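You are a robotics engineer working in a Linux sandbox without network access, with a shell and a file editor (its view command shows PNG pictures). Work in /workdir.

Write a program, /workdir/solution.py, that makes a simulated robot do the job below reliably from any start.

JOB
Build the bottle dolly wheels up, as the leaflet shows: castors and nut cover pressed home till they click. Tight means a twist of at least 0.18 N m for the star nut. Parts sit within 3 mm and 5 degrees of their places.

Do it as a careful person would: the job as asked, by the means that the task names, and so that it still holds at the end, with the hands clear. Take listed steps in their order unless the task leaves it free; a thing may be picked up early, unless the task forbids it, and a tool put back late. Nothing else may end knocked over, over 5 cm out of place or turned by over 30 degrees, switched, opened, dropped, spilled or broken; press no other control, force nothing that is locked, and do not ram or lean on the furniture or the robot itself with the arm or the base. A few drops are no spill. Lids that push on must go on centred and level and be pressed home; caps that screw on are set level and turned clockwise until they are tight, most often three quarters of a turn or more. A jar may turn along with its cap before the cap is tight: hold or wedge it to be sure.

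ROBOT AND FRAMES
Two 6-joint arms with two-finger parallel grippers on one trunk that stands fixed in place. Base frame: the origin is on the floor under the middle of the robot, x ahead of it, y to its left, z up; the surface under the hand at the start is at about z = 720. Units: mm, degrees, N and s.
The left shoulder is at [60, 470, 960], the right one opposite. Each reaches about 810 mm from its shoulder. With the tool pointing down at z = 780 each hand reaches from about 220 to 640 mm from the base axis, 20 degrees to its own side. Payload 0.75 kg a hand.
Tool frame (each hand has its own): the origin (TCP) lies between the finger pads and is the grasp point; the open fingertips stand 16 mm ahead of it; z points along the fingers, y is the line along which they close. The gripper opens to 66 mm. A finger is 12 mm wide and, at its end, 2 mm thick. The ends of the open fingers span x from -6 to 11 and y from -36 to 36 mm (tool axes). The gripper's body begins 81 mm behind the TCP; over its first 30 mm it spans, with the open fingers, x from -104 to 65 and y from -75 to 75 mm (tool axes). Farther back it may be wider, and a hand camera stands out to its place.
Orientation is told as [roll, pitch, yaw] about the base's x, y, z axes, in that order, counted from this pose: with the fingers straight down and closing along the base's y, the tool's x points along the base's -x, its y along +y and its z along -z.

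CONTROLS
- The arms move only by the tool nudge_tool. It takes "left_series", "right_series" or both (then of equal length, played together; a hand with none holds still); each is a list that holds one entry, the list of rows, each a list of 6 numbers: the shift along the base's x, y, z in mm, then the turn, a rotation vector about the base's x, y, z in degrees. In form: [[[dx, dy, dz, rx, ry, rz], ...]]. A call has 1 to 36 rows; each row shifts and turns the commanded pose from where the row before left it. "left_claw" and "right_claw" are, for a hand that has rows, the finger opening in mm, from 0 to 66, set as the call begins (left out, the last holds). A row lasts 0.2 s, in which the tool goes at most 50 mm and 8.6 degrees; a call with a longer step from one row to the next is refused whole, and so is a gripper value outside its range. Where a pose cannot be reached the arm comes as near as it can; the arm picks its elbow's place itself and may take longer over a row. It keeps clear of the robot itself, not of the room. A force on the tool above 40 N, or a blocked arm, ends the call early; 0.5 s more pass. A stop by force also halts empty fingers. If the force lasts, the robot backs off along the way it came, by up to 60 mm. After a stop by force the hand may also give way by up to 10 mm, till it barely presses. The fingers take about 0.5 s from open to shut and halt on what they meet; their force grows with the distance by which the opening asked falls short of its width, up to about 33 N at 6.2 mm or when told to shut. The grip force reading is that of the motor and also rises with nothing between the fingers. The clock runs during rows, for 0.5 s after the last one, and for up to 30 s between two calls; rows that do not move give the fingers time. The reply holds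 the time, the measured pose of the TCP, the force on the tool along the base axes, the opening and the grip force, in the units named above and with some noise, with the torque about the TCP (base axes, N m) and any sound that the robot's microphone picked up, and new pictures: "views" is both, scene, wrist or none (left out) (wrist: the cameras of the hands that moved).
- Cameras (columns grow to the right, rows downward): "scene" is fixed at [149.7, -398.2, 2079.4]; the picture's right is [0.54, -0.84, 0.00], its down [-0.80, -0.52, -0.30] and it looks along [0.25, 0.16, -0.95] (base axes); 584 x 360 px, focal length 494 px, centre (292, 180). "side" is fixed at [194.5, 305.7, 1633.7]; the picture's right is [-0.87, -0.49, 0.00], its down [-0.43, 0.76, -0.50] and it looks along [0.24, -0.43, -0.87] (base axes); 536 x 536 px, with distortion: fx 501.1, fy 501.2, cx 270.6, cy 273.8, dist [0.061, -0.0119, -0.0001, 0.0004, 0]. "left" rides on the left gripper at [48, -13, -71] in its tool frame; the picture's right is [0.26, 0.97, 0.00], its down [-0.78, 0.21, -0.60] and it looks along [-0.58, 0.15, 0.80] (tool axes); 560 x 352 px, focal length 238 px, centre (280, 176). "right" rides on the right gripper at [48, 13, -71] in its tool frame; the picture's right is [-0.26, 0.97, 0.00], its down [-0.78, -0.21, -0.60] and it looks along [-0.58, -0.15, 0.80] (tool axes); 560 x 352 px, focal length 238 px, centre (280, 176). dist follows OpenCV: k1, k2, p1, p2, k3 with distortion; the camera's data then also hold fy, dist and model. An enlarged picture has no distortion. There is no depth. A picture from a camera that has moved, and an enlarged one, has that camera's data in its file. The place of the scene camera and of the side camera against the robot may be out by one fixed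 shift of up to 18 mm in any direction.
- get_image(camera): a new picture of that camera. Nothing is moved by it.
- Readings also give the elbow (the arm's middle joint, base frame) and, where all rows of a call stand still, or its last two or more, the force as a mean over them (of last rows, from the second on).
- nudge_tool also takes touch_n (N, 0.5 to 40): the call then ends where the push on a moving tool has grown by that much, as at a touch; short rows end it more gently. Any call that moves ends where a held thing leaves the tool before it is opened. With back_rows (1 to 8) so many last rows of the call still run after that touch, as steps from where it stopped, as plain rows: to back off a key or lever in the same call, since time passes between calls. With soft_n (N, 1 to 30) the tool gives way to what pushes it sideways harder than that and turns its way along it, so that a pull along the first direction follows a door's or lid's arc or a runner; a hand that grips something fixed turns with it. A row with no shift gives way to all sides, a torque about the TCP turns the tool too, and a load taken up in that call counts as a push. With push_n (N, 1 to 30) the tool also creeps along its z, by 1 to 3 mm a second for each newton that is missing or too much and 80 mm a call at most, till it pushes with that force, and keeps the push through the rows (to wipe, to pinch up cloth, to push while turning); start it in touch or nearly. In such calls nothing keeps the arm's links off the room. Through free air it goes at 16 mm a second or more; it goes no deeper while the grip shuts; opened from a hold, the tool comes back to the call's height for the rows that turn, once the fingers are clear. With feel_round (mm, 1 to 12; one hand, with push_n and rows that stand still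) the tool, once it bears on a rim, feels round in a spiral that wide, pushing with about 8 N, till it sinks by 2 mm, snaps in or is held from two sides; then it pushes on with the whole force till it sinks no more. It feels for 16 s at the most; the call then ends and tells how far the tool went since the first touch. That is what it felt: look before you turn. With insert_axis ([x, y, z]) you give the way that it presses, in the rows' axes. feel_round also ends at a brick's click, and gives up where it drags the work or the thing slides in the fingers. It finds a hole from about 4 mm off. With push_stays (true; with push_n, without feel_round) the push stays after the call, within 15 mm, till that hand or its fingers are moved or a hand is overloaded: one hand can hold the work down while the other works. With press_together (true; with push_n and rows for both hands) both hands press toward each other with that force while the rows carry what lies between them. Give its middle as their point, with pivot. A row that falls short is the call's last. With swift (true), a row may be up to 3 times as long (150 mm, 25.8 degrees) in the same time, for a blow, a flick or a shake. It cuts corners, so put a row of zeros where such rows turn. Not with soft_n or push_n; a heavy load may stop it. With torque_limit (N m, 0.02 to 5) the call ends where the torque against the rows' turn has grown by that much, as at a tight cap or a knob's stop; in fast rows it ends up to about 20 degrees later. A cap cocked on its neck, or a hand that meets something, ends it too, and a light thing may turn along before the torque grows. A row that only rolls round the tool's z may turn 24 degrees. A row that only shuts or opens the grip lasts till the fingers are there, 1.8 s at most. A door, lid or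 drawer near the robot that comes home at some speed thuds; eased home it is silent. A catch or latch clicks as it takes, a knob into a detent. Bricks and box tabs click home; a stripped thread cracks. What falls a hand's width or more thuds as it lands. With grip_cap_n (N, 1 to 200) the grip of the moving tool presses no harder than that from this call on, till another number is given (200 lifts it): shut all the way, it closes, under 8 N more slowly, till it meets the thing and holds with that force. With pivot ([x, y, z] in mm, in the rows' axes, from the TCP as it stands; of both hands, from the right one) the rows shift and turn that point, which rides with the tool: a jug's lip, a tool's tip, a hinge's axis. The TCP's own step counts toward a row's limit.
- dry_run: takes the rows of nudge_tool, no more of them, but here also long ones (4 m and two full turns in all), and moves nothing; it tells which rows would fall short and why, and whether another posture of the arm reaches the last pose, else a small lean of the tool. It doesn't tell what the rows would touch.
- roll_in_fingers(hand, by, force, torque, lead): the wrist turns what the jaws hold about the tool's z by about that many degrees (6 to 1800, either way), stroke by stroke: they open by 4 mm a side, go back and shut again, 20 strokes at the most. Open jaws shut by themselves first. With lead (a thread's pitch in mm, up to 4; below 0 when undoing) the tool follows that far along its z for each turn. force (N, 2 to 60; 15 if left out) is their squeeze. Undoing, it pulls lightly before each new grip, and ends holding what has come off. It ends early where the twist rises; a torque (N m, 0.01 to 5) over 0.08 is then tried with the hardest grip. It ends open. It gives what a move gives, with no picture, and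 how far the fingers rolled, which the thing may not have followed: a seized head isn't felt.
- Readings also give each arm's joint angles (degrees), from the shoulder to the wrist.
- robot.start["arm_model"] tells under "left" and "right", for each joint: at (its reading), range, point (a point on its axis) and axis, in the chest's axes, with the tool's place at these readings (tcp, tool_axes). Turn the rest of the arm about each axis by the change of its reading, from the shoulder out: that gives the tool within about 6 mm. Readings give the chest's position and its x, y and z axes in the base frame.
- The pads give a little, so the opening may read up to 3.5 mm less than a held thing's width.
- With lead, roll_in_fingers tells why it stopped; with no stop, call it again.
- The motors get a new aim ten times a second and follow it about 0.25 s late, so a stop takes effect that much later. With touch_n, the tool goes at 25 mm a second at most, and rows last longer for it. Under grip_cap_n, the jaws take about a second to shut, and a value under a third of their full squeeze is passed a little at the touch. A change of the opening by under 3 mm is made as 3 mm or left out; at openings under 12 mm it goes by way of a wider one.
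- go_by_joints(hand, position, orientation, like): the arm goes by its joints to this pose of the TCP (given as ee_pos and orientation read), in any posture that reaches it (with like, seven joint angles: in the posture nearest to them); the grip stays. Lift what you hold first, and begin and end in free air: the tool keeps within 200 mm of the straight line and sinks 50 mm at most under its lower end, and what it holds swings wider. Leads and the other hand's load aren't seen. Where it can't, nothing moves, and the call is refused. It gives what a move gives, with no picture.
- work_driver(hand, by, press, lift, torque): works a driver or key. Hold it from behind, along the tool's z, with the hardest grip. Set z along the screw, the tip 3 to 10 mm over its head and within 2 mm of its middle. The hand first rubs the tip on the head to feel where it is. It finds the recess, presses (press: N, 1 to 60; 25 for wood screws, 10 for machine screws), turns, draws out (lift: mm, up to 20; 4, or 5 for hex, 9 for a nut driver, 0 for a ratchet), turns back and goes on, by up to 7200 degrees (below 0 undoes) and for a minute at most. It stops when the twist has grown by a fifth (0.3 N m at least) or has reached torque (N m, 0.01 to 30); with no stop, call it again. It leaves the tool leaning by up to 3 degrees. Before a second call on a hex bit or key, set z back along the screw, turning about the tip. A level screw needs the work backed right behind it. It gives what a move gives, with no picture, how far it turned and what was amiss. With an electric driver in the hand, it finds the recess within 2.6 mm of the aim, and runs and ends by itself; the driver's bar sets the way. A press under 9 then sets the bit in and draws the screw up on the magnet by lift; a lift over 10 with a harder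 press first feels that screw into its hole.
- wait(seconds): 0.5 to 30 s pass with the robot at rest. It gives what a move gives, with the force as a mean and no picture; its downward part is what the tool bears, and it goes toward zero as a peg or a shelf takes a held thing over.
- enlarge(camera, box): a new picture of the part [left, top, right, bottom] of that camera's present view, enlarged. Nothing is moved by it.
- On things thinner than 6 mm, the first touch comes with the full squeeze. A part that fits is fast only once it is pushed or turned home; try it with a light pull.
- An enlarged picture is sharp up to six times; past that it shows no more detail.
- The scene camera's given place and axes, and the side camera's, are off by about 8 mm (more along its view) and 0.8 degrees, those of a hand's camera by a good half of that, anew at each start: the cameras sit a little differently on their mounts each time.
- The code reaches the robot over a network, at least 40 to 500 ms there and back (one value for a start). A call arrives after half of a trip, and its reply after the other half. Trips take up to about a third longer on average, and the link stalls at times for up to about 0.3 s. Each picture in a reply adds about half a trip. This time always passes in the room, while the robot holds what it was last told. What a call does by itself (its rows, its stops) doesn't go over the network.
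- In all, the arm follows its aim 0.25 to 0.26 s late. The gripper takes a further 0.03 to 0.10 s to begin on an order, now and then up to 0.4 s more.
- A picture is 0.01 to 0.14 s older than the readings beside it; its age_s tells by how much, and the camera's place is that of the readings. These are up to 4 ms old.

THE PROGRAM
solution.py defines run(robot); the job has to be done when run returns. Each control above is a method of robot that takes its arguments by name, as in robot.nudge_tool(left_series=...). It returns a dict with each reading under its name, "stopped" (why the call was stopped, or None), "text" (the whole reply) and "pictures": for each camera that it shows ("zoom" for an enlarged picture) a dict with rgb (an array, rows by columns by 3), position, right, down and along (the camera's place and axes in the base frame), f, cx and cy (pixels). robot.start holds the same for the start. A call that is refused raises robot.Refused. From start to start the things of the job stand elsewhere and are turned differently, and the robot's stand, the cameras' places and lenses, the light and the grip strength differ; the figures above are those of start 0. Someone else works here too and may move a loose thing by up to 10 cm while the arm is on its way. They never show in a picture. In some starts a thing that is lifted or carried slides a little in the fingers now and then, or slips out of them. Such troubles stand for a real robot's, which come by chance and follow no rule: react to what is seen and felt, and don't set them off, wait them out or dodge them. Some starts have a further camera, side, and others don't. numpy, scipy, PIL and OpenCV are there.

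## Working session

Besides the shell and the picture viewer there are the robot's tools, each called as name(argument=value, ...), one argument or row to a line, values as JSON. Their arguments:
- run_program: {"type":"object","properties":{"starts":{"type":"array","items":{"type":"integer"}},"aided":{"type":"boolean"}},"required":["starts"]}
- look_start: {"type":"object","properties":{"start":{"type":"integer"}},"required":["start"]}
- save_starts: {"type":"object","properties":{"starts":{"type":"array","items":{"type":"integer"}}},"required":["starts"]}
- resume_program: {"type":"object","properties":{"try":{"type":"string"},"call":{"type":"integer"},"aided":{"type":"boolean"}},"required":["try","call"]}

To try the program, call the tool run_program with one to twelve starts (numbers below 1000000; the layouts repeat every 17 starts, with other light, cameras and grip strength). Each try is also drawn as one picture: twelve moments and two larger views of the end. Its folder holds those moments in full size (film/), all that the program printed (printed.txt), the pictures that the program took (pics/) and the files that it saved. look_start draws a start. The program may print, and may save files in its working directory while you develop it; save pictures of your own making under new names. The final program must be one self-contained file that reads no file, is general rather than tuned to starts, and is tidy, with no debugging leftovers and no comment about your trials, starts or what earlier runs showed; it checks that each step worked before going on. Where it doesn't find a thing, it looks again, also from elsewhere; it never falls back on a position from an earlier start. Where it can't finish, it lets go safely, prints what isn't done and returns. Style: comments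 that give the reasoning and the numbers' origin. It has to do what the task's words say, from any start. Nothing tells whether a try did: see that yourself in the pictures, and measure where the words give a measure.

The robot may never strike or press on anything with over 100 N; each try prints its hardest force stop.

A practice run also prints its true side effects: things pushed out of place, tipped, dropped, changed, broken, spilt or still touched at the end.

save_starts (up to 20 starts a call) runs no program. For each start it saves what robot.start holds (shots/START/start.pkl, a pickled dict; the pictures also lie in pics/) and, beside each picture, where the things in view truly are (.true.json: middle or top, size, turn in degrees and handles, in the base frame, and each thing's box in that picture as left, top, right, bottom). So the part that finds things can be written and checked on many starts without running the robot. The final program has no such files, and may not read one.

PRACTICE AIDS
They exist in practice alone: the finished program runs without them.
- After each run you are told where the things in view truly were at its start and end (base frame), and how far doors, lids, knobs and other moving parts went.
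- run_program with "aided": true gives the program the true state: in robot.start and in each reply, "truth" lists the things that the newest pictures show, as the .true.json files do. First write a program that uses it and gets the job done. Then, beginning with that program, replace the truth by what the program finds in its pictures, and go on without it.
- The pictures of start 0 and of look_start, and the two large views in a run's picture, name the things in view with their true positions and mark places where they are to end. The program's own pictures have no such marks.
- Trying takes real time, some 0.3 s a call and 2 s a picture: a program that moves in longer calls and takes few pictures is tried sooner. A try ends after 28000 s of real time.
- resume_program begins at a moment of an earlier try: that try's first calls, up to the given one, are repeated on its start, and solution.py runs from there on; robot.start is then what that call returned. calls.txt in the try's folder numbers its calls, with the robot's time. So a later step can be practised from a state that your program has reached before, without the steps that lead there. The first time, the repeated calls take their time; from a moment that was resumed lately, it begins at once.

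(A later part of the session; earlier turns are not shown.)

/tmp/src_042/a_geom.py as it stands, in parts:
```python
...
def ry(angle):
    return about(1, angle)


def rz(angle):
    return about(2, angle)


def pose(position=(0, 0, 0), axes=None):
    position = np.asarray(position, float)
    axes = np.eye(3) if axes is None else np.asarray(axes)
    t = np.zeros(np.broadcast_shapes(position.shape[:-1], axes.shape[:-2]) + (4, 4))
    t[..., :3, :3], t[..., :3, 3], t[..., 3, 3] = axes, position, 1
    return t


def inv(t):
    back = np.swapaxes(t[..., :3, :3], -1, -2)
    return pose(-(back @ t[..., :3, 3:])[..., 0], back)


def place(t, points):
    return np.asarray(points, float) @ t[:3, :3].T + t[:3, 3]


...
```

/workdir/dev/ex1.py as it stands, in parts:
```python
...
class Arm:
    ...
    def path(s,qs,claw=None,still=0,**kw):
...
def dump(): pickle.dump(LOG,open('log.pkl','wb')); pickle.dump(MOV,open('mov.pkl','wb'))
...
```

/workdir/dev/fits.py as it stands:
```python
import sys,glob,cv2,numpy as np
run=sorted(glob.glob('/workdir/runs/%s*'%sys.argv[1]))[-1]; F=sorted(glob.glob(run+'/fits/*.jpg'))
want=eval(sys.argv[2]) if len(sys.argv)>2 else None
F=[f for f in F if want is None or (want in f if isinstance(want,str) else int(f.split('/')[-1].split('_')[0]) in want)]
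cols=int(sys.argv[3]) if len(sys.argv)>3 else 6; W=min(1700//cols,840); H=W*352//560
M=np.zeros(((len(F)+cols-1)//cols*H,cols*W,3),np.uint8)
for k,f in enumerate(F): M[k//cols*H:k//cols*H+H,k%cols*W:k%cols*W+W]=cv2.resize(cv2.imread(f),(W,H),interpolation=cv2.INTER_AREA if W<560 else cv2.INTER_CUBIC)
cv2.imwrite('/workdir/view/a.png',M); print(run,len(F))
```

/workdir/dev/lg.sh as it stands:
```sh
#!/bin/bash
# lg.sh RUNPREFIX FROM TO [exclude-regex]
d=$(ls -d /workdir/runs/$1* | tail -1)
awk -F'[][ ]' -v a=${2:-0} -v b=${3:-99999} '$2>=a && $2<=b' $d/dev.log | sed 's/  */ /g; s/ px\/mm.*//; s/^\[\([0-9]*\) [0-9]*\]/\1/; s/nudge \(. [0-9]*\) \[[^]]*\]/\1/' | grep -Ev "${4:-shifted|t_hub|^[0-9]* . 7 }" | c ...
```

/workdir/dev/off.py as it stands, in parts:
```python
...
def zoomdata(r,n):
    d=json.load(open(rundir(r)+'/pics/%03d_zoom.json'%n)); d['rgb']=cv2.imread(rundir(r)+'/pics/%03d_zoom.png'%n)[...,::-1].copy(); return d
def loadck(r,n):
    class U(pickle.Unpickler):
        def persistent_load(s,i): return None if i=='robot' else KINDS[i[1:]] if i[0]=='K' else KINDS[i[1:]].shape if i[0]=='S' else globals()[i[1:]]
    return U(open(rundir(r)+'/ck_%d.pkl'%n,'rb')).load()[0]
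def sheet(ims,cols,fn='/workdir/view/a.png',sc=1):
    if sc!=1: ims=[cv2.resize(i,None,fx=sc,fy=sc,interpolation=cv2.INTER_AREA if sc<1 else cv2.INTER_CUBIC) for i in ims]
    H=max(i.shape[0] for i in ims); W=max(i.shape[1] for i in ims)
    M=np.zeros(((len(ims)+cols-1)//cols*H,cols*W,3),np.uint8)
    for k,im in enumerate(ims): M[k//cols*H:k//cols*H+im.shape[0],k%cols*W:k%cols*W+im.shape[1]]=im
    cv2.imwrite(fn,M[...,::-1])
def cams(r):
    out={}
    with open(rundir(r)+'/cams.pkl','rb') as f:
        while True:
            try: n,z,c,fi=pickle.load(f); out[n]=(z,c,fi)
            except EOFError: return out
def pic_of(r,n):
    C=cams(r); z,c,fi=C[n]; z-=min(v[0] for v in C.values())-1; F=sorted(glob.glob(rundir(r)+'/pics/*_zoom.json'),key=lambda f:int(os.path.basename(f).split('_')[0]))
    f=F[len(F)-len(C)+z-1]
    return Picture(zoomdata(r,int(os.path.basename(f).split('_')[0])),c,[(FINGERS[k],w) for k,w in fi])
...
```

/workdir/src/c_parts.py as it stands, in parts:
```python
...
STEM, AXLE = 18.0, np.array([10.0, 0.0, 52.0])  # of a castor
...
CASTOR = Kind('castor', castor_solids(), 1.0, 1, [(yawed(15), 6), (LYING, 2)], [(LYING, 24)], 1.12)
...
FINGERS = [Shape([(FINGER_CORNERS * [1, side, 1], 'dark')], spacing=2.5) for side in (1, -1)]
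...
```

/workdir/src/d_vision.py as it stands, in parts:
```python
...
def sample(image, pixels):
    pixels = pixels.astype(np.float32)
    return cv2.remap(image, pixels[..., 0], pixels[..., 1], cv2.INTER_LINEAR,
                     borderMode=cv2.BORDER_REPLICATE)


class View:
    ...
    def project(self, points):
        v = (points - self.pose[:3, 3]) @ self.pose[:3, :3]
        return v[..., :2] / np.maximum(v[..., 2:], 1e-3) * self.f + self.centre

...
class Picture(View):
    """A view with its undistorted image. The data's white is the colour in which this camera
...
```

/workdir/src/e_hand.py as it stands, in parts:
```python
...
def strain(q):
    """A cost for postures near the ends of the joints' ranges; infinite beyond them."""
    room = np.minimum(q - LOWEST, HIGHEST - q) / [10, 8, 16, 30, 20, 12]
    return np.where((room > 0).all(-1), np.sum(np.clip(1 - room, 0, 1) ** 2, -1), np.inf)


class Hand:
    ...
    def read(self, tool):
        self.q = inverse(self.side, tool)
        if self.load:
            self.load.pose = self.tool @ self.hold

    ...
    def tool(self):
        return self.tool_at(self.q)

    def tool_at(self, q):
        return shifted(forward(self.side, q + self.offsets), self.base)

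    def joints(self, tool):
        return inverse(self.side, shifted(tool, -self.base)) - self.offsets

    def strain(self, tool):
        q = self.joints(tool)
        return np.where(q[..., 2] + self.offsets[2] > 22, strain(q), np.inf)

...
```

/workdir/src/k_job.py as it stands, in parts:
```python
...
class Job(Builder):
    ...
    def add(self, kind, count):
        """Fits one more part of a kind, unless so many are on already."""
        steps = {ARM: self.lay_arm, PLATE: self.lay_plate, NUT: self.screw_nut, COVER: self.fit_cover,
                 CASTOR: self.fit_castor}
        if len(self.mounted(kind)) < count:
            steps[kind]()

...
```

View /workdir/view/a.png

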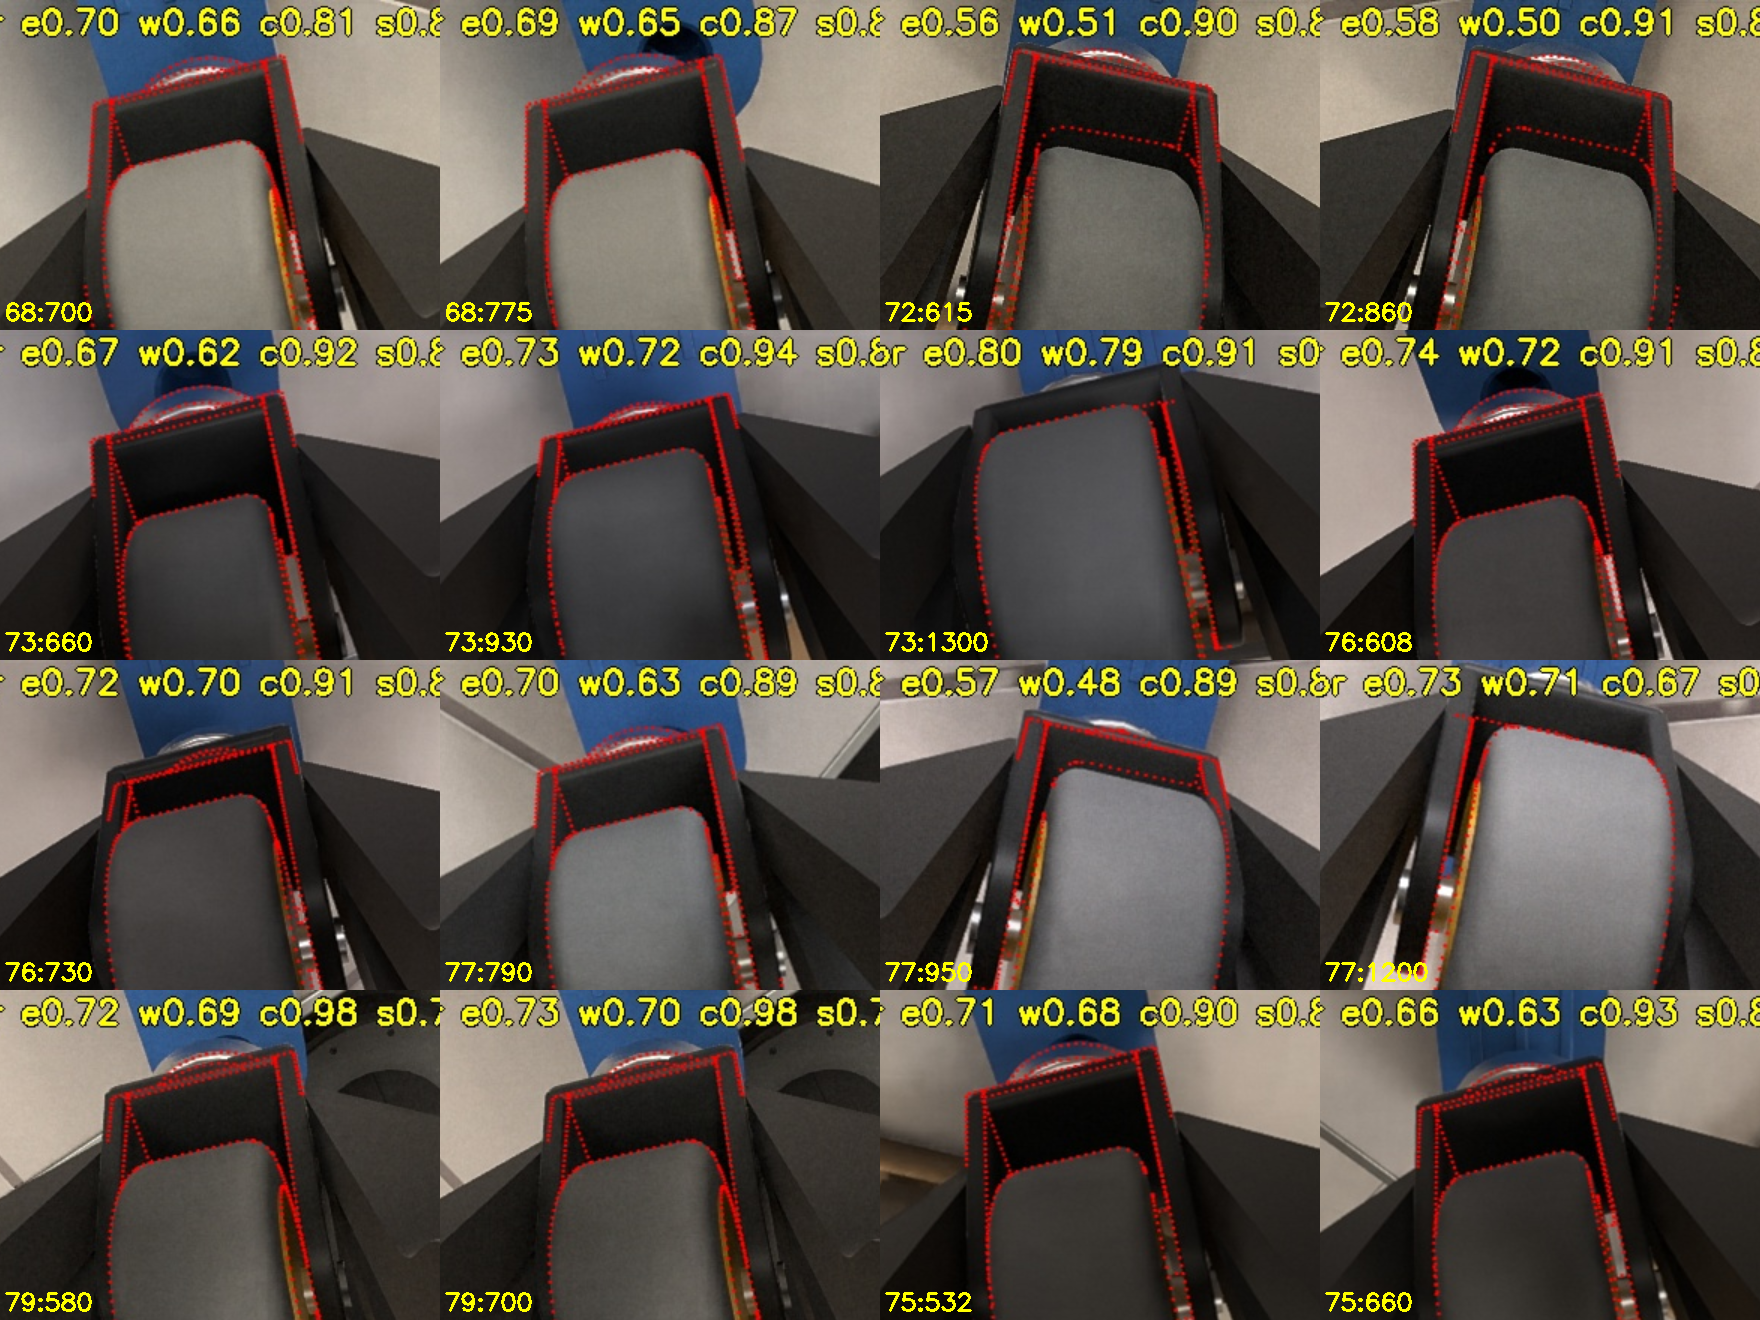

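```bash
cd /workdir; W=125 dev/lg.sh 046_start68 610 720 'shifted|^[0-9]* . [0-9]* |t_dolly|t_arm' | sed 's/fit#[0-9]* //' | head -60; echo; W=125 dev/lg.sh 046_start77 775 842 'shifted|^[0-9]* . [0-9]* |t_dolly|t_arm|lined' | sed 's/fit#[0-9]* //' | head -50
```

```text
610 castor e0.69 w0.63 c0.92 s0.89 [ 638.9 -475.1 796.6] yaw 155.8 tilt 11.3
610 > take_aim right castor
612 castor e0.70 w0.66 c0.75 s0.89 [347.4 14.6 811.2] yaw 123.1 tilt 0.2
613 mis [-54.65 -4.56 45.53 0.02 0.16 4.5 ]
622 lined up [ 5.24 7.62 -5.64 -0.07 -0.11 -0.39] step [ 0.14 0.22 -6.03]
623 castor e0.70 w0.65 c0.80 s0.89 [396.7 11.8 789.1] yaw 119.1 tilt 0.3
624 mis [-5.6 -7.42 23.88 0.11 0.22 0.54]
632 lined up [ 4.33 5.84 -5.42 -0.12 0.57 -0.67] step [ 0.13 0.21 -5.72]
633 castor e0.70 w0.64 c0.89 s0.88 [396.6 13.4 785.2] yaw 119.7 tilt 2.6
634 mis [-4.85 -7.13 20.31 -1.88 -1.77 1.45]
642 lined up [ 3.73 5.52 -4.4 -0.1 -0.19 -0.18] step [ 0.13 0.2 -4.73]
643 castor e0.69 w0.64 c0.86 s0.88 [398.6 13.8 787.5] yaw 118.5 tilt 0.4
644 mis [-4.97 -5.94 22.31 0.09 0.41 0.57]
647 castor e0.70 w0.64 c0.77 s0.88 [398.7 14.7 797.9] yaw 118.3 tilt 0.3
647 ENTER castor [-0.5 0. ] False [-3.63 -4.86 20.24 0.3 0.05 0.6 ]
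655 lined up [ 2.3 3.48 -5. -0.31 0.42 -0.59] step [ 0.15 0.22 -5.2 ]
656 castor e0.69 w0.63 c0.81 s0.88 [399.9 16. 785.3] yaw 118.6 tilt 1.7
657 mis [-3. -4.77 21.14 -1.18 -1.16 0.72]
665 lined up [ 2.36 3.62 -2.68 0.03 -0.27 -0.07] step [ 0.09 0.13 -2.91]
666 castor e0.67 w0.63 c0.82 s0.88 [400.6 16.7 785.4] yaw 117.9 tilt 0.8
667 mis [-3.05 -3.58 20.36 0.68 0.47 -0.03]
675 lined up [ 2.41 2.8 -6.17 -0.48 0.17 -0.33] step [ 0.2 0.29 -6.35]
676 castor e0.69 w0.64 c0.86 s0.88 [400.2 17.5 789.1] yaw 118.2 tilt 0.1
677 mis [-2.69 -3.91 24.19 0.05 -0.11 0.27]
680 castor e0.69 w0.65 c0.93 s0.88 [400.5 17.5 799. ] yaw 118.3 tilt 0.5
680 ENTER castor [-0.5 0. ] False [-2.01 -4.02 20.4 0.17 -0.53 0.59]
688 lined up [ 4.96 7.15 -2.65 0.51 -0.29 -0.55] step [ 0.1 0.14 -3.12]
689 castor e0.69 w0.64 c0.82 s0.88 [398.3 15.6 785.4] yaw 118.6 tilt 0.6
690 mis [-5.76 -6.25 20.93 -0.26 0.62 1.07]
698 lined up [ 2.19 3.7 -3.03 -0.51 0.47 -0.68] step [ 0.1 0.15 -3.25]
699 castor e0.70 w0.66 c0.81 s0.88 [401.4 18.9 785.5] yaw 118.2 tilt 0.6
700 mis [-1.66 -3.08 20.5 0.5 -0.25 0.49]
708 lined up [ 3.8 5.08 -3.64 -0.08 0.1 -0.24] step [ 0.12 0.18 -3.98]
709 castor e0.69 w0.64 c0.83 s0.88 [399.3 18. 786.2] yaw 118.1 tilt 0.1
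710 mis [-4.18 -4.72 21.18 0.01 0.12 0.39]
713 castor e0.70 w0.65 c0.90 s0.88 [397.5 15. 785.7] yaw 118.2 tilt 0.6
713 ENTER castor [1. 0.] False [-2.65 -4.05 20.99 0.3 -0.36 0.53]
718 lined up [ 0.88 1.45 -6.37 -0.6 0.09 -0.44] step [ 0.19 0.29 -6.44]
719 castor e0.70 w0.66 c0.85 s0.88 [400.6 18.9 787.1] yaw 118.2 tilt 0.5
720 mis [-2.33 -3.9 22.03 0.52 0.01 0.4 ]

778 castor e0.68 w0.60 c0.91 s0.82 [335.3 34.1 786.6] yaw 137.1 tilt 1.0
779 mis [ 0.46 -1.09 22.31 -0.64 -0.76 -0.18]
782 castor e0.69 w0.62 c0.89 s0.82 [333.8 34. 787.5] yaw 137.2 tilt 0.2
783 mis [-1.43 -0.95 23.19 -0.15 -0.11 -0.08]
785 castor e0.69 w0.62 c0.90 s0.82 [335.3 35. 786.2] yaw 137.2 tilt 0.2
786 mis [-0.07 -0.04 21.79 -0.16 -0.15 -0.1 ]
789 castor e0.70 w0.63 c0.89 s0.82 [334.1 33.5 787.2] yaw 137.1 tilt 0.7
789 ENTER castor [-0.5 0. ] False [ 1.03 1.72 20.05 0.34 -0.48 0.03]
791 castor e0.68 w0.61 c0.91 s0.82 [334.5 34.2 785.4] yaw 137.2 tilt 0.2
792 mis [-0.92 -0.5 20.92 0.15 0.2 -0.1 ]
795 castor e0.68 w0.60 c0.91 s0.82 [333.2 32.8 788.4] yaw 137.1 tilt 0.7
795 ENTER castor [-0.5 0. ] False [-0.03 0.58 19.9 0.44 -0.09 -0.03]
798 castor e0.69 w0.62 c0.90 s0.82 [335.6 35.7 785.5] yaw 137.2 tilt 0.5
799 mis [ 0.11 0.69 21.18 -0.4 0.2 -0.06]
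802 castor e0.69 w0.61 c0.91 s0.82 [335. 35.3 789.4] yaw 137.2 tilt 0.8
802 ENTER castor [1. 0.] False [ 1.37 2.82 20.01 0.21 -0.18 -0.02]
805 castor e0.70 w0.62 c0.91 s0.82 [334. 33. 785.4] yaw 137.2 tilt 0.2
806 mis [-1.44 -1.69 20.86 0.25 0.08 -0.06]
809 castor e0.69 w0.61 c0.90 s0.82 [333.1 31.6 789.2] yaw 137.1 tilt 0.6
809 ENTER castor [-2. 0.] False [-0.71 -0.96 19.85 0.58 -0.19 0.02]
809 > take_aim right castor
811 castor e0.70 w0.64 c0.88 s0.82 [290.6 29.4 806.5] yaw 139.6 tilt 0.8
812 mis [-41.66 -0.49 41.74 0.03 0.82 1.25]
816 castor e0.68 w0.61 c0.92 s0.82 [330.6 31. 786.7] yaw 138.2 tilt 1.3
817 mis [-0.85 0.23 22.07 -1.11 -0.74 -0.17]
820 castor e0.70 w0.63 c0.89 s0.82 [329.4 29.5 788.3] yaw 138.1 tilt 1.1
820 ENTER castor [-0.5 1.2] False [-0.17 0.2 18.34 -0.97 -0.95 -0.13]
823 castor e0.69 w0.61 c0.90 s0.82 [332.3 29. 786.8] yaw 138.2 tilt 1.2
824 mis [ 1. -1.61 22.13 -0.72 -0.93 -0.18]
827 castor e0.69 w0.62 c0.90 s0.82 [332.2 28. 791.6] yaw 138.3 tilt 1.2
827 ENTER castor [-0.5 -1.2] False [ 1.47 -1.4 19.24 -0.58 -1.13 -0.18]
829 castor e0.69 w0.62 c0.91 s0.82 [333. 32. 787.2] yaw 138.3 tilt 0.1
830 mis [ 1.1 1.92 22.32 -0.09 -0.1 -0.07]
833 castor e0.68 w0.60 c0.93 s0.82 [331.3 29.8 788. ] yaw 138.4 tilt 1.0
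833 ENTER castor [2.5 0. ] False [ 2.11 3.24 19.69 0.25 -0.34 0. ]
836 castor e0.68 w0.60 c0.91 s0.82 [330.4 26.9 785.6] yaw 138.6 tilt 0.3
837 mis [-1.52 -3.3 20.82 -0.25 0.13 0.2 ]
839 castor e0.68 w0.63 c0.91 s0.82 [330.1 28.6 776.6] yaw 138.7 tilt 0.5
840 mis [-1.98 -1.16 11.56 0.36 0.35 0.34]
840 ENTER castor [-3.5 0. ] True [-1.98 -1.16 11.56 0.36 0.35 0.34]
840 > bear_on right castor
842 TEXT heard: snap
842 > let_go right
```

```bash
cd /workdir; W=125 dev/lg.sh 046_start77 742 842 'shifted|^[0-9]* . [0-9]* |lined|castor e|mis' | head -50 | cut -c1-100
```

```text
742 STEP add castor 3 141s cpu 5s
742 CHECKPOINT add castor 3 742
742 > swing_dolly
742 > grasp right
744 fit#356 dolly e0.75 w0.74 c0.94 s0.67 [ 433. -105.6 761.9] yaw -124.3 tilt 0.4
747 fit#357 dolly e0.72 w0.69 c0.94 s0.49 [ 433.1 -103.7 762. ] yaw -124.1 tilt 0.1
751 > slide right
752 > let_go right
757 fit#358 dolly e0.75 w0.72 c0.95 s0.67 [447.5 -85.5 761.2] yaw -76.3 tilt 0.3
758 > grasp right
761 fit#360 tray e0.50 w0.45 c0.98 s0.41 [ 491.1 -370.4 731. ] yaw -4.4 tilt 0.1
769 > take_aim right castor
772 fit#364 t_dolly3 e0.86 w0.81 c0.99 s0.04 [446.8 -83.6 759.8] yaw -78.0 tilt 0.0
772 fit#365 t_arm e0.75 w0.72 c0.99 s0.35 [377.6 -4.3 732.8] yaw 137.3 tilt 0.0
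779 fit#367 t_dolly4 e0.97 w0.97 c1.00 s0.02 [445.6 -85.7 759.7] yaw -76.8 tilt 0.0
783 fit#369 t_dolly4 e0.97 w0.97 c1.00 s0.02 [445.9 -85.7 759.8] yaw -76.6 tilt 0.0
786 fit#371 t_dolly4 e0.97 w0.97 c1.00 s0.02 [445.9 -85.8 759.8] yaw -76.6 tilt 0.0
789 ENTER castor [-0.5 0. ] False [ 1.03 1.72 20.05 0.34 -0.48 0.03]
792 fit#374 t_dolly4 e0.97 w0.97 c1.00 s0.02 [445.8 -85.8 759.7] yaw -76.7 tilt 0.0
795 ENTER castor [-0.5 0. ] False [-0.03 0.58 19.9 0.44 -0.09 -0.03]
799 fit#377 t_dolly4 e0.97 w0.97 c1.00 s0.02 [445.8 -85.8 759.9] yaw -76.8 tilt 0.0
802 ENTER castor [1. 0.] False [ 1.37 2.82 20.01 0.21 -0.18 -0.02]
806 fit#380 t_dolly4 e0.97 w0.97 c1.00 s0.02 [445.6 -85.6 759.8] yaw -76.4 tilt 0.0
809 ENTER castor [-2. 0.] False [-0.71 -0.96 19.85 0.58 -0.19 0.02]
809 > take_aim right castor
812 fit#383 t_dolly5 e0.87 w0.82 c0.99 s0.04 [445.3 -86.5 760.3] yaw -77.1 tilt 0.0
812 fit#384 t_arm e0.75 w0.71 c0.99 s0.33 [374.9 -8.2 733.3] yaw 138.4 tilt 0.0
817 fit#386 t_dolly e0.95 w0.95 c1.00 s0.01 [445.4 -86.4 759.8] yaw -76.8 tilt 0.0
820 ENTER castor [-0.5 1.2] False [-0.17 0.2 18.34 -0.97 -0.95 -0.13]
824 fit#389 t_dolly e0.94 w0.93 c1.00 s0.01 [445.1 -86.8 759.9] yaw -76.6 tilt 0.0
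827 ENTER castor [-0.5 -1.2] False [ 1.47 -1.4 19.24 -0.58 -1.13 -0.18]
830 fit#392 t_dolly e0.96 w0.95 c1.00 s0.02 [444.6 -86.6 760. ] yaw -76.7 tilt 0.0
833 ENTER castor [2.5 0. ] False [ 2.11 3.24 19.69 0.25 -0.34 0. ]
837 fit#395 t_dolly e0.95 w0.95 c1.00 s0.01 [445.1 -86.8 759.9] yaw -76.7 tilt 0.0
840 fit#397 t_dolly e0.95 w0.94 c1.00 s0.01 [444.9 -87. 760.1] yaw -76.7 tilt 0.0
840 ENTER castor [-3.5 0. ] True [-1.98 -1.16 11.56 0.36 0.35 0.34]
840 > bear_on right castor
842 TEXT heard: snap
842 > let_go right
```

```bash
cd /workdir; python3 dev/fits.py 046_start77 '[358,364,365,367,384,386]' 2
```

```text
/workdir/runs/046_start77 6
```

View /workdir/view/a.png

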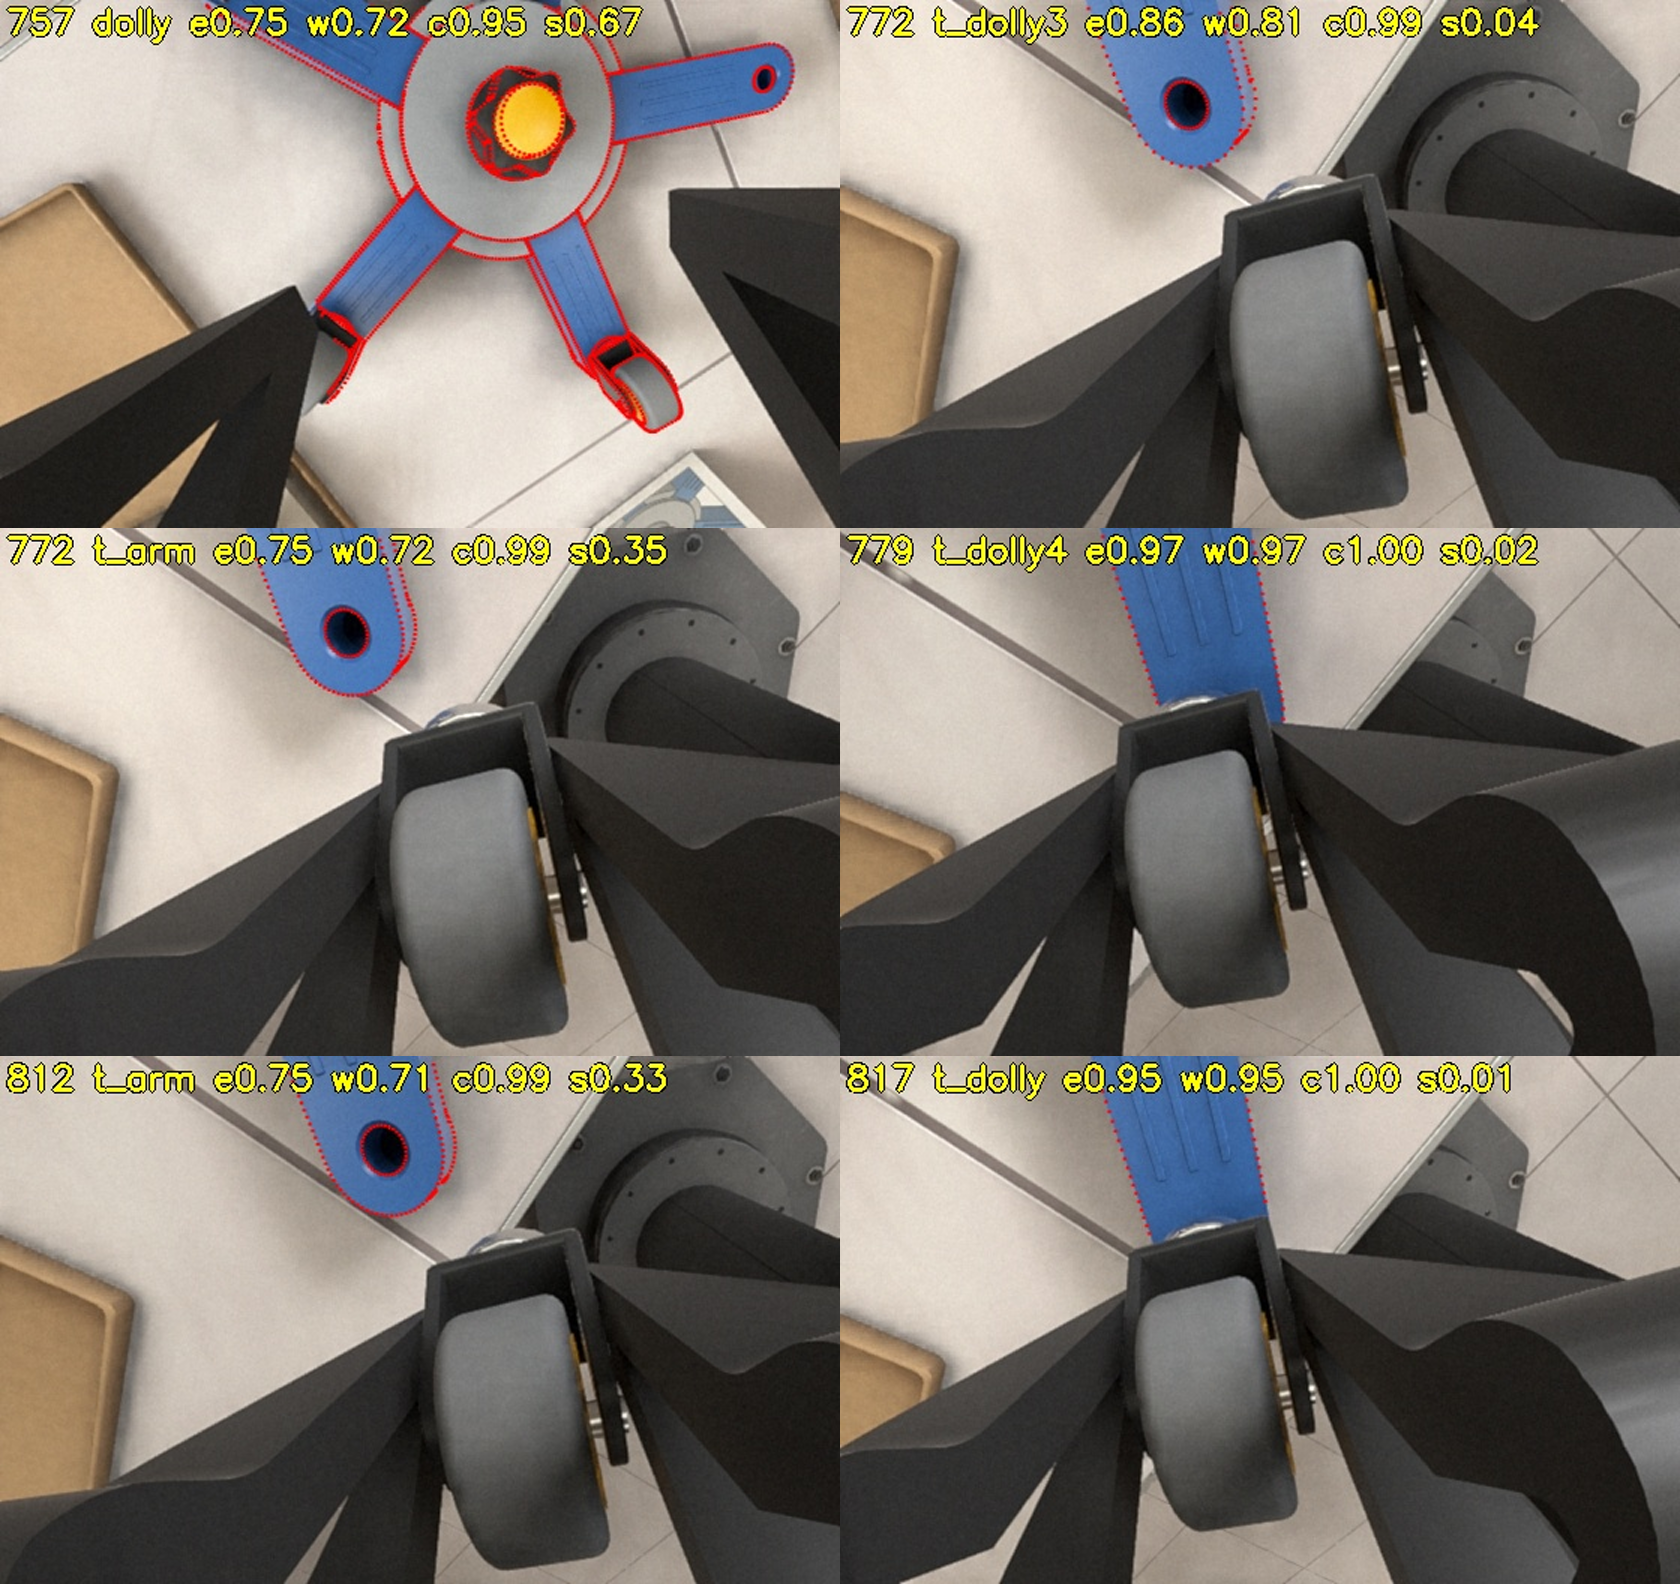

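```bash
cd /workdir; W=175 dev/lg.sh 046_start77 769 779 'zzz' | sed 's/fit#[0-9]* //'; W=175 dev/lg.sh 046_start77 809 813 'zzz'| sed 's/fit#[0-9]* //'; W=175 dev/lg.sh 046_start68 613 623 'zzz'| sed 's/fit#[0-9]* //'; cat src/h_calibrate.py | sed -n 1,48p
```

```text
769 castor e0.68 w0.60 c0.89 s0.84 [ 540.5 -313. 797.9] yaw -6.1 tilt 0.4
769 > take_aim right castor
770 r 24 -> [294.7, 39.3, 818.3] F [1.0, -0.8, 1.3] M [-0.02, 0.03, 0.01] w 27.1 
771 castor e0.70 w0.64 c0.91 s0.84 [294.7 31.5 811.3] yaw 139.4 tilt 0.7
772 t_dolly3 e0.86 w0.81 c0.99 s0.04 [446.8 -83.6 759.8] yaw -78.0 tilt 0.0
772 t_arm e0.75 w0.72 c0.99 s0.35 [377.6 -4.3 732.8] yaw 137.3 tilt 0.0
772 mis [-40.66 -2.83 46.8 0.54 0.39 2.11]
773 r 1 -> [338.6, 40.9, 812.5] F [-4.8, -8.0, 0.4] M [0.05, -0.02, -0.06] w 27.1 
774 r 7 -> [335.7, 43.9, 793.9] F [0.3, -0.6, 0.9] M [-0.07, 0.01, 0.05] w 27.1 
775 r 7 -> [335.5, 41.5, 791.8] F [-1.6, -1.6, 1.1] M [-0.03, 0.02, 0.03] w 26.9 
776 r 7 -> [336.0, 42.7, 794.0] F [0.1, 0.5, 1.8] M [-0.09, 0.04, 0.08] w 26.9 
777 r 7 -> [335.7, 42.4, 793.6] F [0.0, 0.7, 1.8] M [-0.05, 0.01, 0.07] w 26.9 
777 lined up [-0.62 -0.03 -4.53 -0.22 0.14 -0.04] step [ 0.1 0.2 -4.51]
778 castor e0.68 w0.60 c0.91 s0.82 [335.3 34.1 786.6] yaw 137.1 tilt 1.0
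779 t_dolly4 e0.97 w0.97 c1.00 s0.02 [445.6 -85.7 759.7] yaw -76.8 tilt 0.0
779 mis [ 0.46 -1.09 22.31 -0.64 -0.76 -0.18]
809 castor e0.69 w0.61 c0.90 s0.82 [333.1 31.6 789.2] yaw 137.1 tilt 0.6
809 ENTER castor [-2. 0.] False [-0.71 -0.96 19.85 0.58 -0.19 0.02]
809 > take_aim right castor
810 r 3 -> [290.7, 37.2, 812.9] F [2.7, 8.5, -2.2] M [0.01, 0.09, 0.04] w 26.9 
811 castor e0.70 w0.64 c0.88 s0.82 [290.6 29.4 806.5] yaw 139.6 tilt 0.8
812 t_dolly5 e0.87 w0.82 c0.99 s0.04 [445.3 -86.5 760.3] yaw -77.1 tilt 0.0
812 t_arm e0.75 w0.71 c0.99 s0.33 [374.9 -8.2 733.3] yaw 138.4 tilt 0.0
812 mis [-41.66 -0.49 41.74 0.03 0.82 1.25]
813 r 1 -> [330.2, 35.2, 813.7] F [-3.2, -7.4, 0.2] M [0.12, 0.06, -0.08] w 26.9 
613 t_dolly22 e0.85 w0.81 c0.99 s0.06 [ 462.7 -106.8 761.1] yaw 118.3 tilt 0.0
613 t_arm e0.74 w0.71 c0.99 s0.50 [430. -31. 734.1] yaw 118.6 tilt 0.0
613 mis [-54.65 -4.56 45.53 0.02 0.16 4.5 ]
614 r 2 -> [384.2, 13.1, 812.8] F [-2.7, -2.0, -0.3] M [-0.05, 0.04, -0.03] w 27.1 
615 r 7 -> [388.7, 21.4, 821.2] F [-3.5, -6.0, 3.6] M [-0.08, 0.07, 0.05] w 27.1 
616 r 7 -> [380.4, 10.0, 790.1] F [2.4, 3.9, 9.1] M [-0.26, 0.07, 0.07] w 27.1 
617 r 7 -> [379.8, 15.1, 790.0] F [2.9, 4.8, 8.0] M [-0.19, 0.02, 0.02] w 27.1 
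618 r 7 -> [379.8, 14.2, 790.5] F [-5.0, -8.1, 2.9] M [0.03, -0.03, 0.02] w 27.1 
619 r 7 -> [380.7, 12.6, 790.4] F [3.6, 5.1, 5.8] M [-0.19, 0.09, 0.02] w 27.1 
620 r 7 -> [381.7, 14.7, 797.3] F [-4.8, -6.2, 1.2] M [-0.04, 0.04, 0.02] w 27.1 
621 r 7 -> [381.5, 14.3, 791.4] F [0.2, -0.6, 1.0] M [-0.06, 0.03, 0.04] w 27.1 
622 r 7 -> [382.1, 14.6, 794.0] F [-2.3, -3.2, 1.1] M [-0.05, 0.0, 0.02] w 27.1 
622 lined up [ 5.24 7.62 -5.64 -0.07 -0.11 -0.39] step [ 0.14 0.22 -6.03]
623 castor e0.70 w0.65 c0.80 s0.89 [396.7 11.8 789.1] yaw 119.1 tilt 0.3


# ---------------------------------------------------------------------------------------------
# Calibration. The joints read up to 4 degrees wrong, each by a constant amount, and the cameras
# sit a few mm off. Both follow from looking at the hub from several postures.
# ---------------------------------------------------------------------------------------------

class Calibration:
    """Unknown are six joint offsets, the camera's shift and turn on its mount, and the hub's
    x, y, z and yaw."""

    DOUBT = np.array([2.5] * 6 + [5] * 3 + [0.5] * 3 + [200, 200, 2.5, 60])
    NOISE = np.repeat([0.3, 0.1], 3)  # what this model leaves unexplained in a sighting

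    def __init__(self, hand, hub):
        self.hand = hand
        self.prior = np.r_[np.zeros(12), hub[:2, 3], TABLE, heading(hub[:3, 0])]
        self.guess, self.covariance = self.prior, np.diag(self.DOUBT ** 2)
        self.reads, self.seen, self.weights, self.tints, self.misfit = [], [], [], [], 0.0

    @property
    def hub(self):
        return pose(self.guess[12:15], rz(self.guess[15]))

    def mount(self, guess):
        return self.hand.given_mount @ pose(guess[6:9], rot(guess[9:12]))

    def misses(self, guess, reads, seen):
        hubs = forward(self.hand.side, reads + guess[:6]) @ self.mount(guess) @ seen
        return np.c_[(hubs[:, :3, :3] - np.eye(3)) @ HUB.shape.centre + hubs[:, :3, 3] - guess[12:15],
                     rotvec(hubs[:, :3, :3] @ rz(-guess[15]))]

    def add(self, picture, sighting):
        self.reads.append(self.hand.q)
        self.tints.append(picture.tint(HUB.shape, sighting.pose))
        self.seen.append(inv(picture.pose) @ HUB.nearest_twin(sighting.pose, self.hub))
        covariance = np.linalg.inv(sighting.information) + np.diag(self.NOISE ** 2)
        self.weights.append(np.linalg.cholesky(np.linalg.inv(covariance)).T)
        reads, seen, weights = np.array(self.reads), np.array(self.seen), np.array(self.weights)
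        result = least_squares(lambda guess: np.r_[(weights @ self.misses(guess, reads, seen)[..., None]).ravel(),
                                                   (guess - self.prior) / self.DOUBT], self.guess)
        self.guess, self.covariance = result.x, np.linalg.inv(result.jac.T @ result.jac)
        self.misfit = np.sqrt(np.mean(result.fun ** 2))
        self.hand.offsets, self.hand.mount = self.guess[:6].copy(), self.mount(self.guess)

    def telling_postures(self):
        """Postures that look at the hub, in the order of how much they would tell for their time."""
        axes = np.tile(VIEW_AXES, (3, 1, 1))
```

```bash
cd /workdir; sed -n '620,624p' runs/046_start68/calls.txt | cut -c1-400; cat > /tmp/q.py <<'EOF'
exec(open('/workdir/dev/off.py').read())
for r,ck,ns in (('046_start68',599,(612,623,676,779)),('046_start77',742,(771,778,811))):
    b=loadck(r,ck); h=b.right; print(h.offsets,h.base)
    C=cams(r)
    for n in ns:
        q=h.joints(C[n][1]@inv(h.mount)); print(n,q,strain(q),h.tool_at(q)[:3,2])
EOF
python3 /tmp/q.py
```

```text
620 991.3 s nudge_tool
621 993.3 s nudge_tool
622 995.4 s nudge_tool
623 995.6 s enlarge
624 996.0 s enlarge
[ 0.59  0.49 -0.22 -6.16 -1.27 -1.06] [0.   0.   1.37]
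612 [ 61.53  57.15  43.98  -2.24  84.89 -59.17] 0.0 [ 0.09 -0.14 -0.99]
623 [ 57.11  71.58  19.42  -2.14  94.86 -60.93] inf [ 0.08 -0.15 -0.99]
676 [ 55.95  71.9   17.36   1.16  94.7  -60.85] inf [ 0.04 -0.09 -0.99]
779 [ 54.47  65.25  31.73   5.34  84.85 -62.74] 1.0231962132503427 [ 0.   -0.02 -1.  ]
[-0.4   0.17  0.11 -1.24  2.55 -0.55] [0.   0.   1.37]
771 [ 66.16  49.91  57.53  -2.74  70.49 -71.84] 0.0 [ 0.06 -0.04 -1.  ]
778 [ 62.79  57.68  47.19  -3.26  73.13 -73.1 ] 0.0 [ 0.06 -0.05 -1.  ]
811 [ 66.32  50.02  58.26  -2.37  70.35 -72.17] 0.0 [ 0.04 -0.05 -1.  ]
```

```bash
cd /workdir; cat > /tmp/q.py <<'EOF'
exec(open('/workdir/dev/off.py').read())
r='046_start77'; ims=[]
def plan(p,z,c=(360,60),half=130,k=3):
    t=np.arange(-half*k,half*k)/k
    g=np.stack([*np.meshgrid(c[0]-t,c[1]-t,indexing='ij'),np.full((len(t),)*2,z)],-1)
    return sample(p.rgb,p.project(g))
for z in (720.,747.):
    a,b=[plan(pic_of(r,n),z) for n in (772,812)]
    ims.append(np.dstack([a[...,0],b[...,0],b[...,0]]))
sheet(ims,2)
EOF
python3 /tmp/q.py
```

```text
(no output)
```

View /workdir/view/a.png

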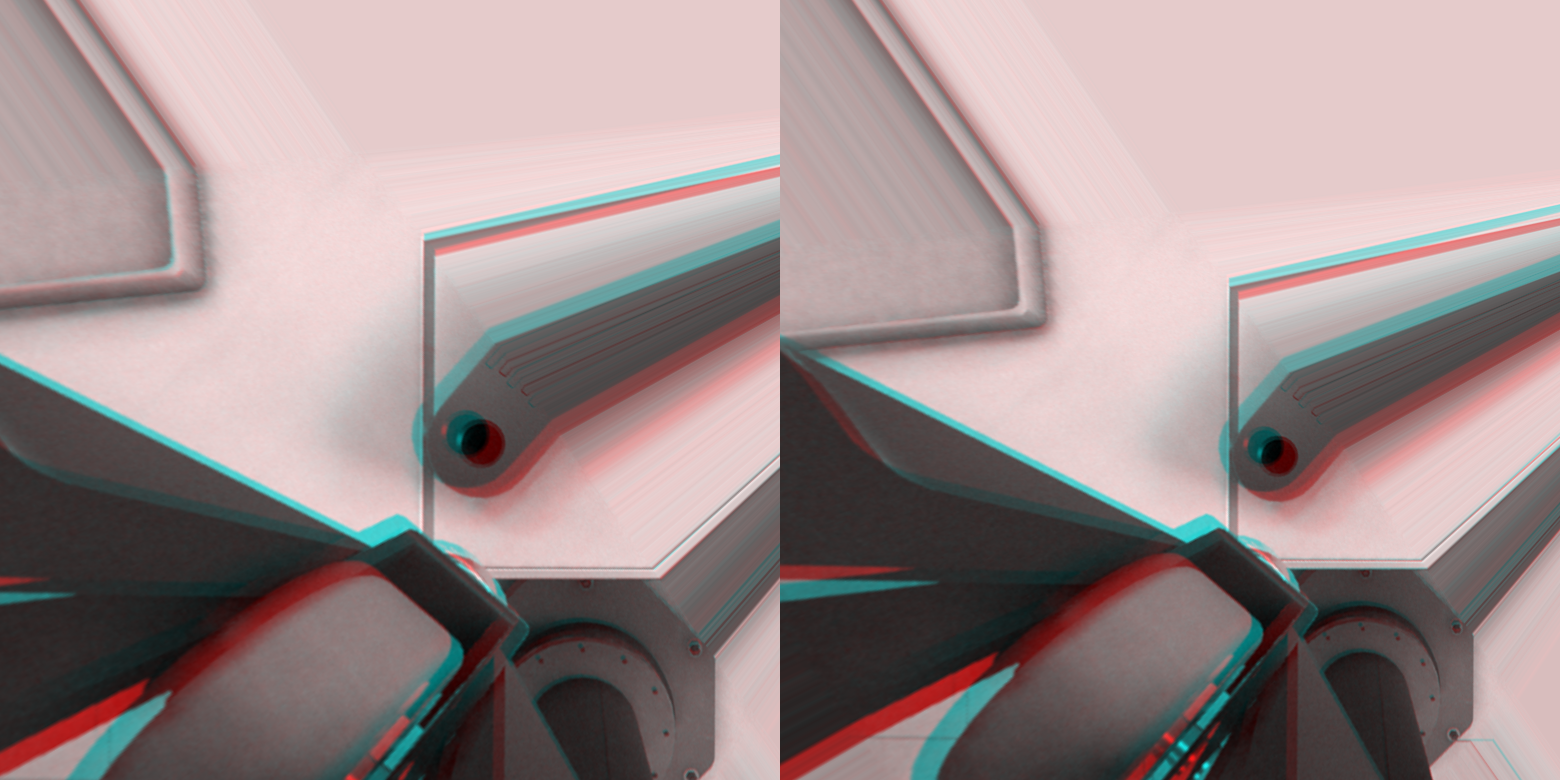

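```bash
cd /workdir
cat > dev/hd1.py <<'EOF'
# data set of held castors: list of sequences of (run, call, picture data, camera, fingers, logged pose)
exec(open('/workdir/dev/off.py').read())
import re
out=[]
for d in sorted(glob.glob('/workdir/runs/046_*')):
    r=os.path.basename(d); C=cams(r); z0=min(v[0] for v in C.values())-1
    F=sorted(glob.glob(d+'/pics/*_zoom.json'),key=lambda f:int(os.path.basename(f).split('_')[0]))
    b=loadck(r,max(int(f.split('_')[-1][:-4]) for f in glob.glob(d+'/ck_*.pkl')))
    seq=None; seen=set(); contact=False
    for l in open(d+'/dev.log'):
        if '> grasp' in l or '> hand_over' in l or '> let_go' in l and seq and False: seq=None
        if 'ENTER castor' in l and seq: seq[-1]['enter']='True' in l
        m=re.match(r'\[(\d+) \d+\] fit#(\d+) castor e(\S+) .*\[(.*)\] yaw (\S+) tilt (\S+)',l)
        if not m or int(m[1]) not in C: continue
        n=int(m[1]); z,c,fi=C[n]
        if len(fi)<2 or n in seen: continue
        w=np.linalg.norm(fi[0][1][:3,3]-fi[1][1][:3,3]); tool=fi[0][1].copy(); tool[:3,3]=(fi[0][1][:3,3]+fi[1][1][:3,3])/2
        if np.linalg.norm(tool[:3,3]-c[:3,3])>100 or not 24<w<29.5: continue
        side='right' if place(inv(tool),c[:3,3])[1]>0 else 'left'
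        if seq is None: seq=[]; out.append(seq)
        seen.add(n); ctr=np.array(m[4].split(),float); R=rz(float(m[5]))
        seq.append(dict(run=r,n=n,file=int(os.path.basename(F[len(F)-len(C)+z-z0-1]).split('_')[0]),cam=c,fi=fi,tool=tool,side=side,white=getattr(b,side).lens.get('white'),
                        old=pose(ctr-R@CASTOR.shape.centre,R),tilt=float(m[6]),e=float(m[3])))
pickle.dump(out,open('/workdir/dev/held.pkl','wb')); print(len(out),sum(map(len,out)),[len(s) for s in out])
EOF
python3 dev/hd1.py
```

```text
70 851 [5, 5, 25, 1, 5, 6, 4, 1, 3, 1, 1, 5, 5, 5, 1, 18, 1, 13, 1, 43, 1, 4, 45, 3, 5, 5, 4, 1, 1, 1, 3, 1, 4, 8, 6, 13, 6, 1, 5, 5, 4, 4, 14, 29, 4, 4, 4, 21, 1, 146, 107, 4, 4, 6, 5, 5, 1, 3, 1, 1, 3, 1, 3, 4, 4, 5, 4, 1, 3, 184]
```

```bash
cd /workdir; cat > dev/hd2.py <<'EOF'
exec(open('/workdir/dev/off.py').read())
D=pickle.load(open('/workdir/dev/held.pkl','rb'))
def picof(e):
    d=zoomdata(e['run'],e['file']); d['white']=e['white']
    return Picture(d,e['cam'],[(FINGERS[k],w) for k,w in e['fi']])
EOF
cat > /tmp/q.py <<'EOF'
exec(open('/workdir/dev/hd2.py').read())
E=[e for s in D for e in s if e['tilt']<3]; g=np.random.default_rng(0); ims=[]
pick=[s[g.integers(len(s))] for s in ([e for e in s if e['tilt']<3] for s in D) if s][:60]
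for e in pick:
    p=picof(e); turns=np.arange(25,-25.1,-0.25); edge=np.c_[np.full(120,-12),np.linspace(-15,15,120),np.full(120,25)]
    poses=e['old']@pose(AXLE,ry(turns))@pose(-AXLE); pts=edge@np.swapaxes(poses[:,:3,:3],1,2)+poses[:,None,:3,3]
    im=sample(p.rgb,p.project(pts)); im=(255*(im/255.)**0.7).astype(np.uint8); im[100,:8]=(255,0,0); cv2.putText(im,'%s:%d'%(e['run'][-2:],e['n']),(2,195),0,0.45,(255,255,0),1); ims.append(np.pad(im,((0,3),(0,3),(0,0))))
sheet(ims,14)
EOF
python3 /tmp/q.py
```

```text
(no output)
```

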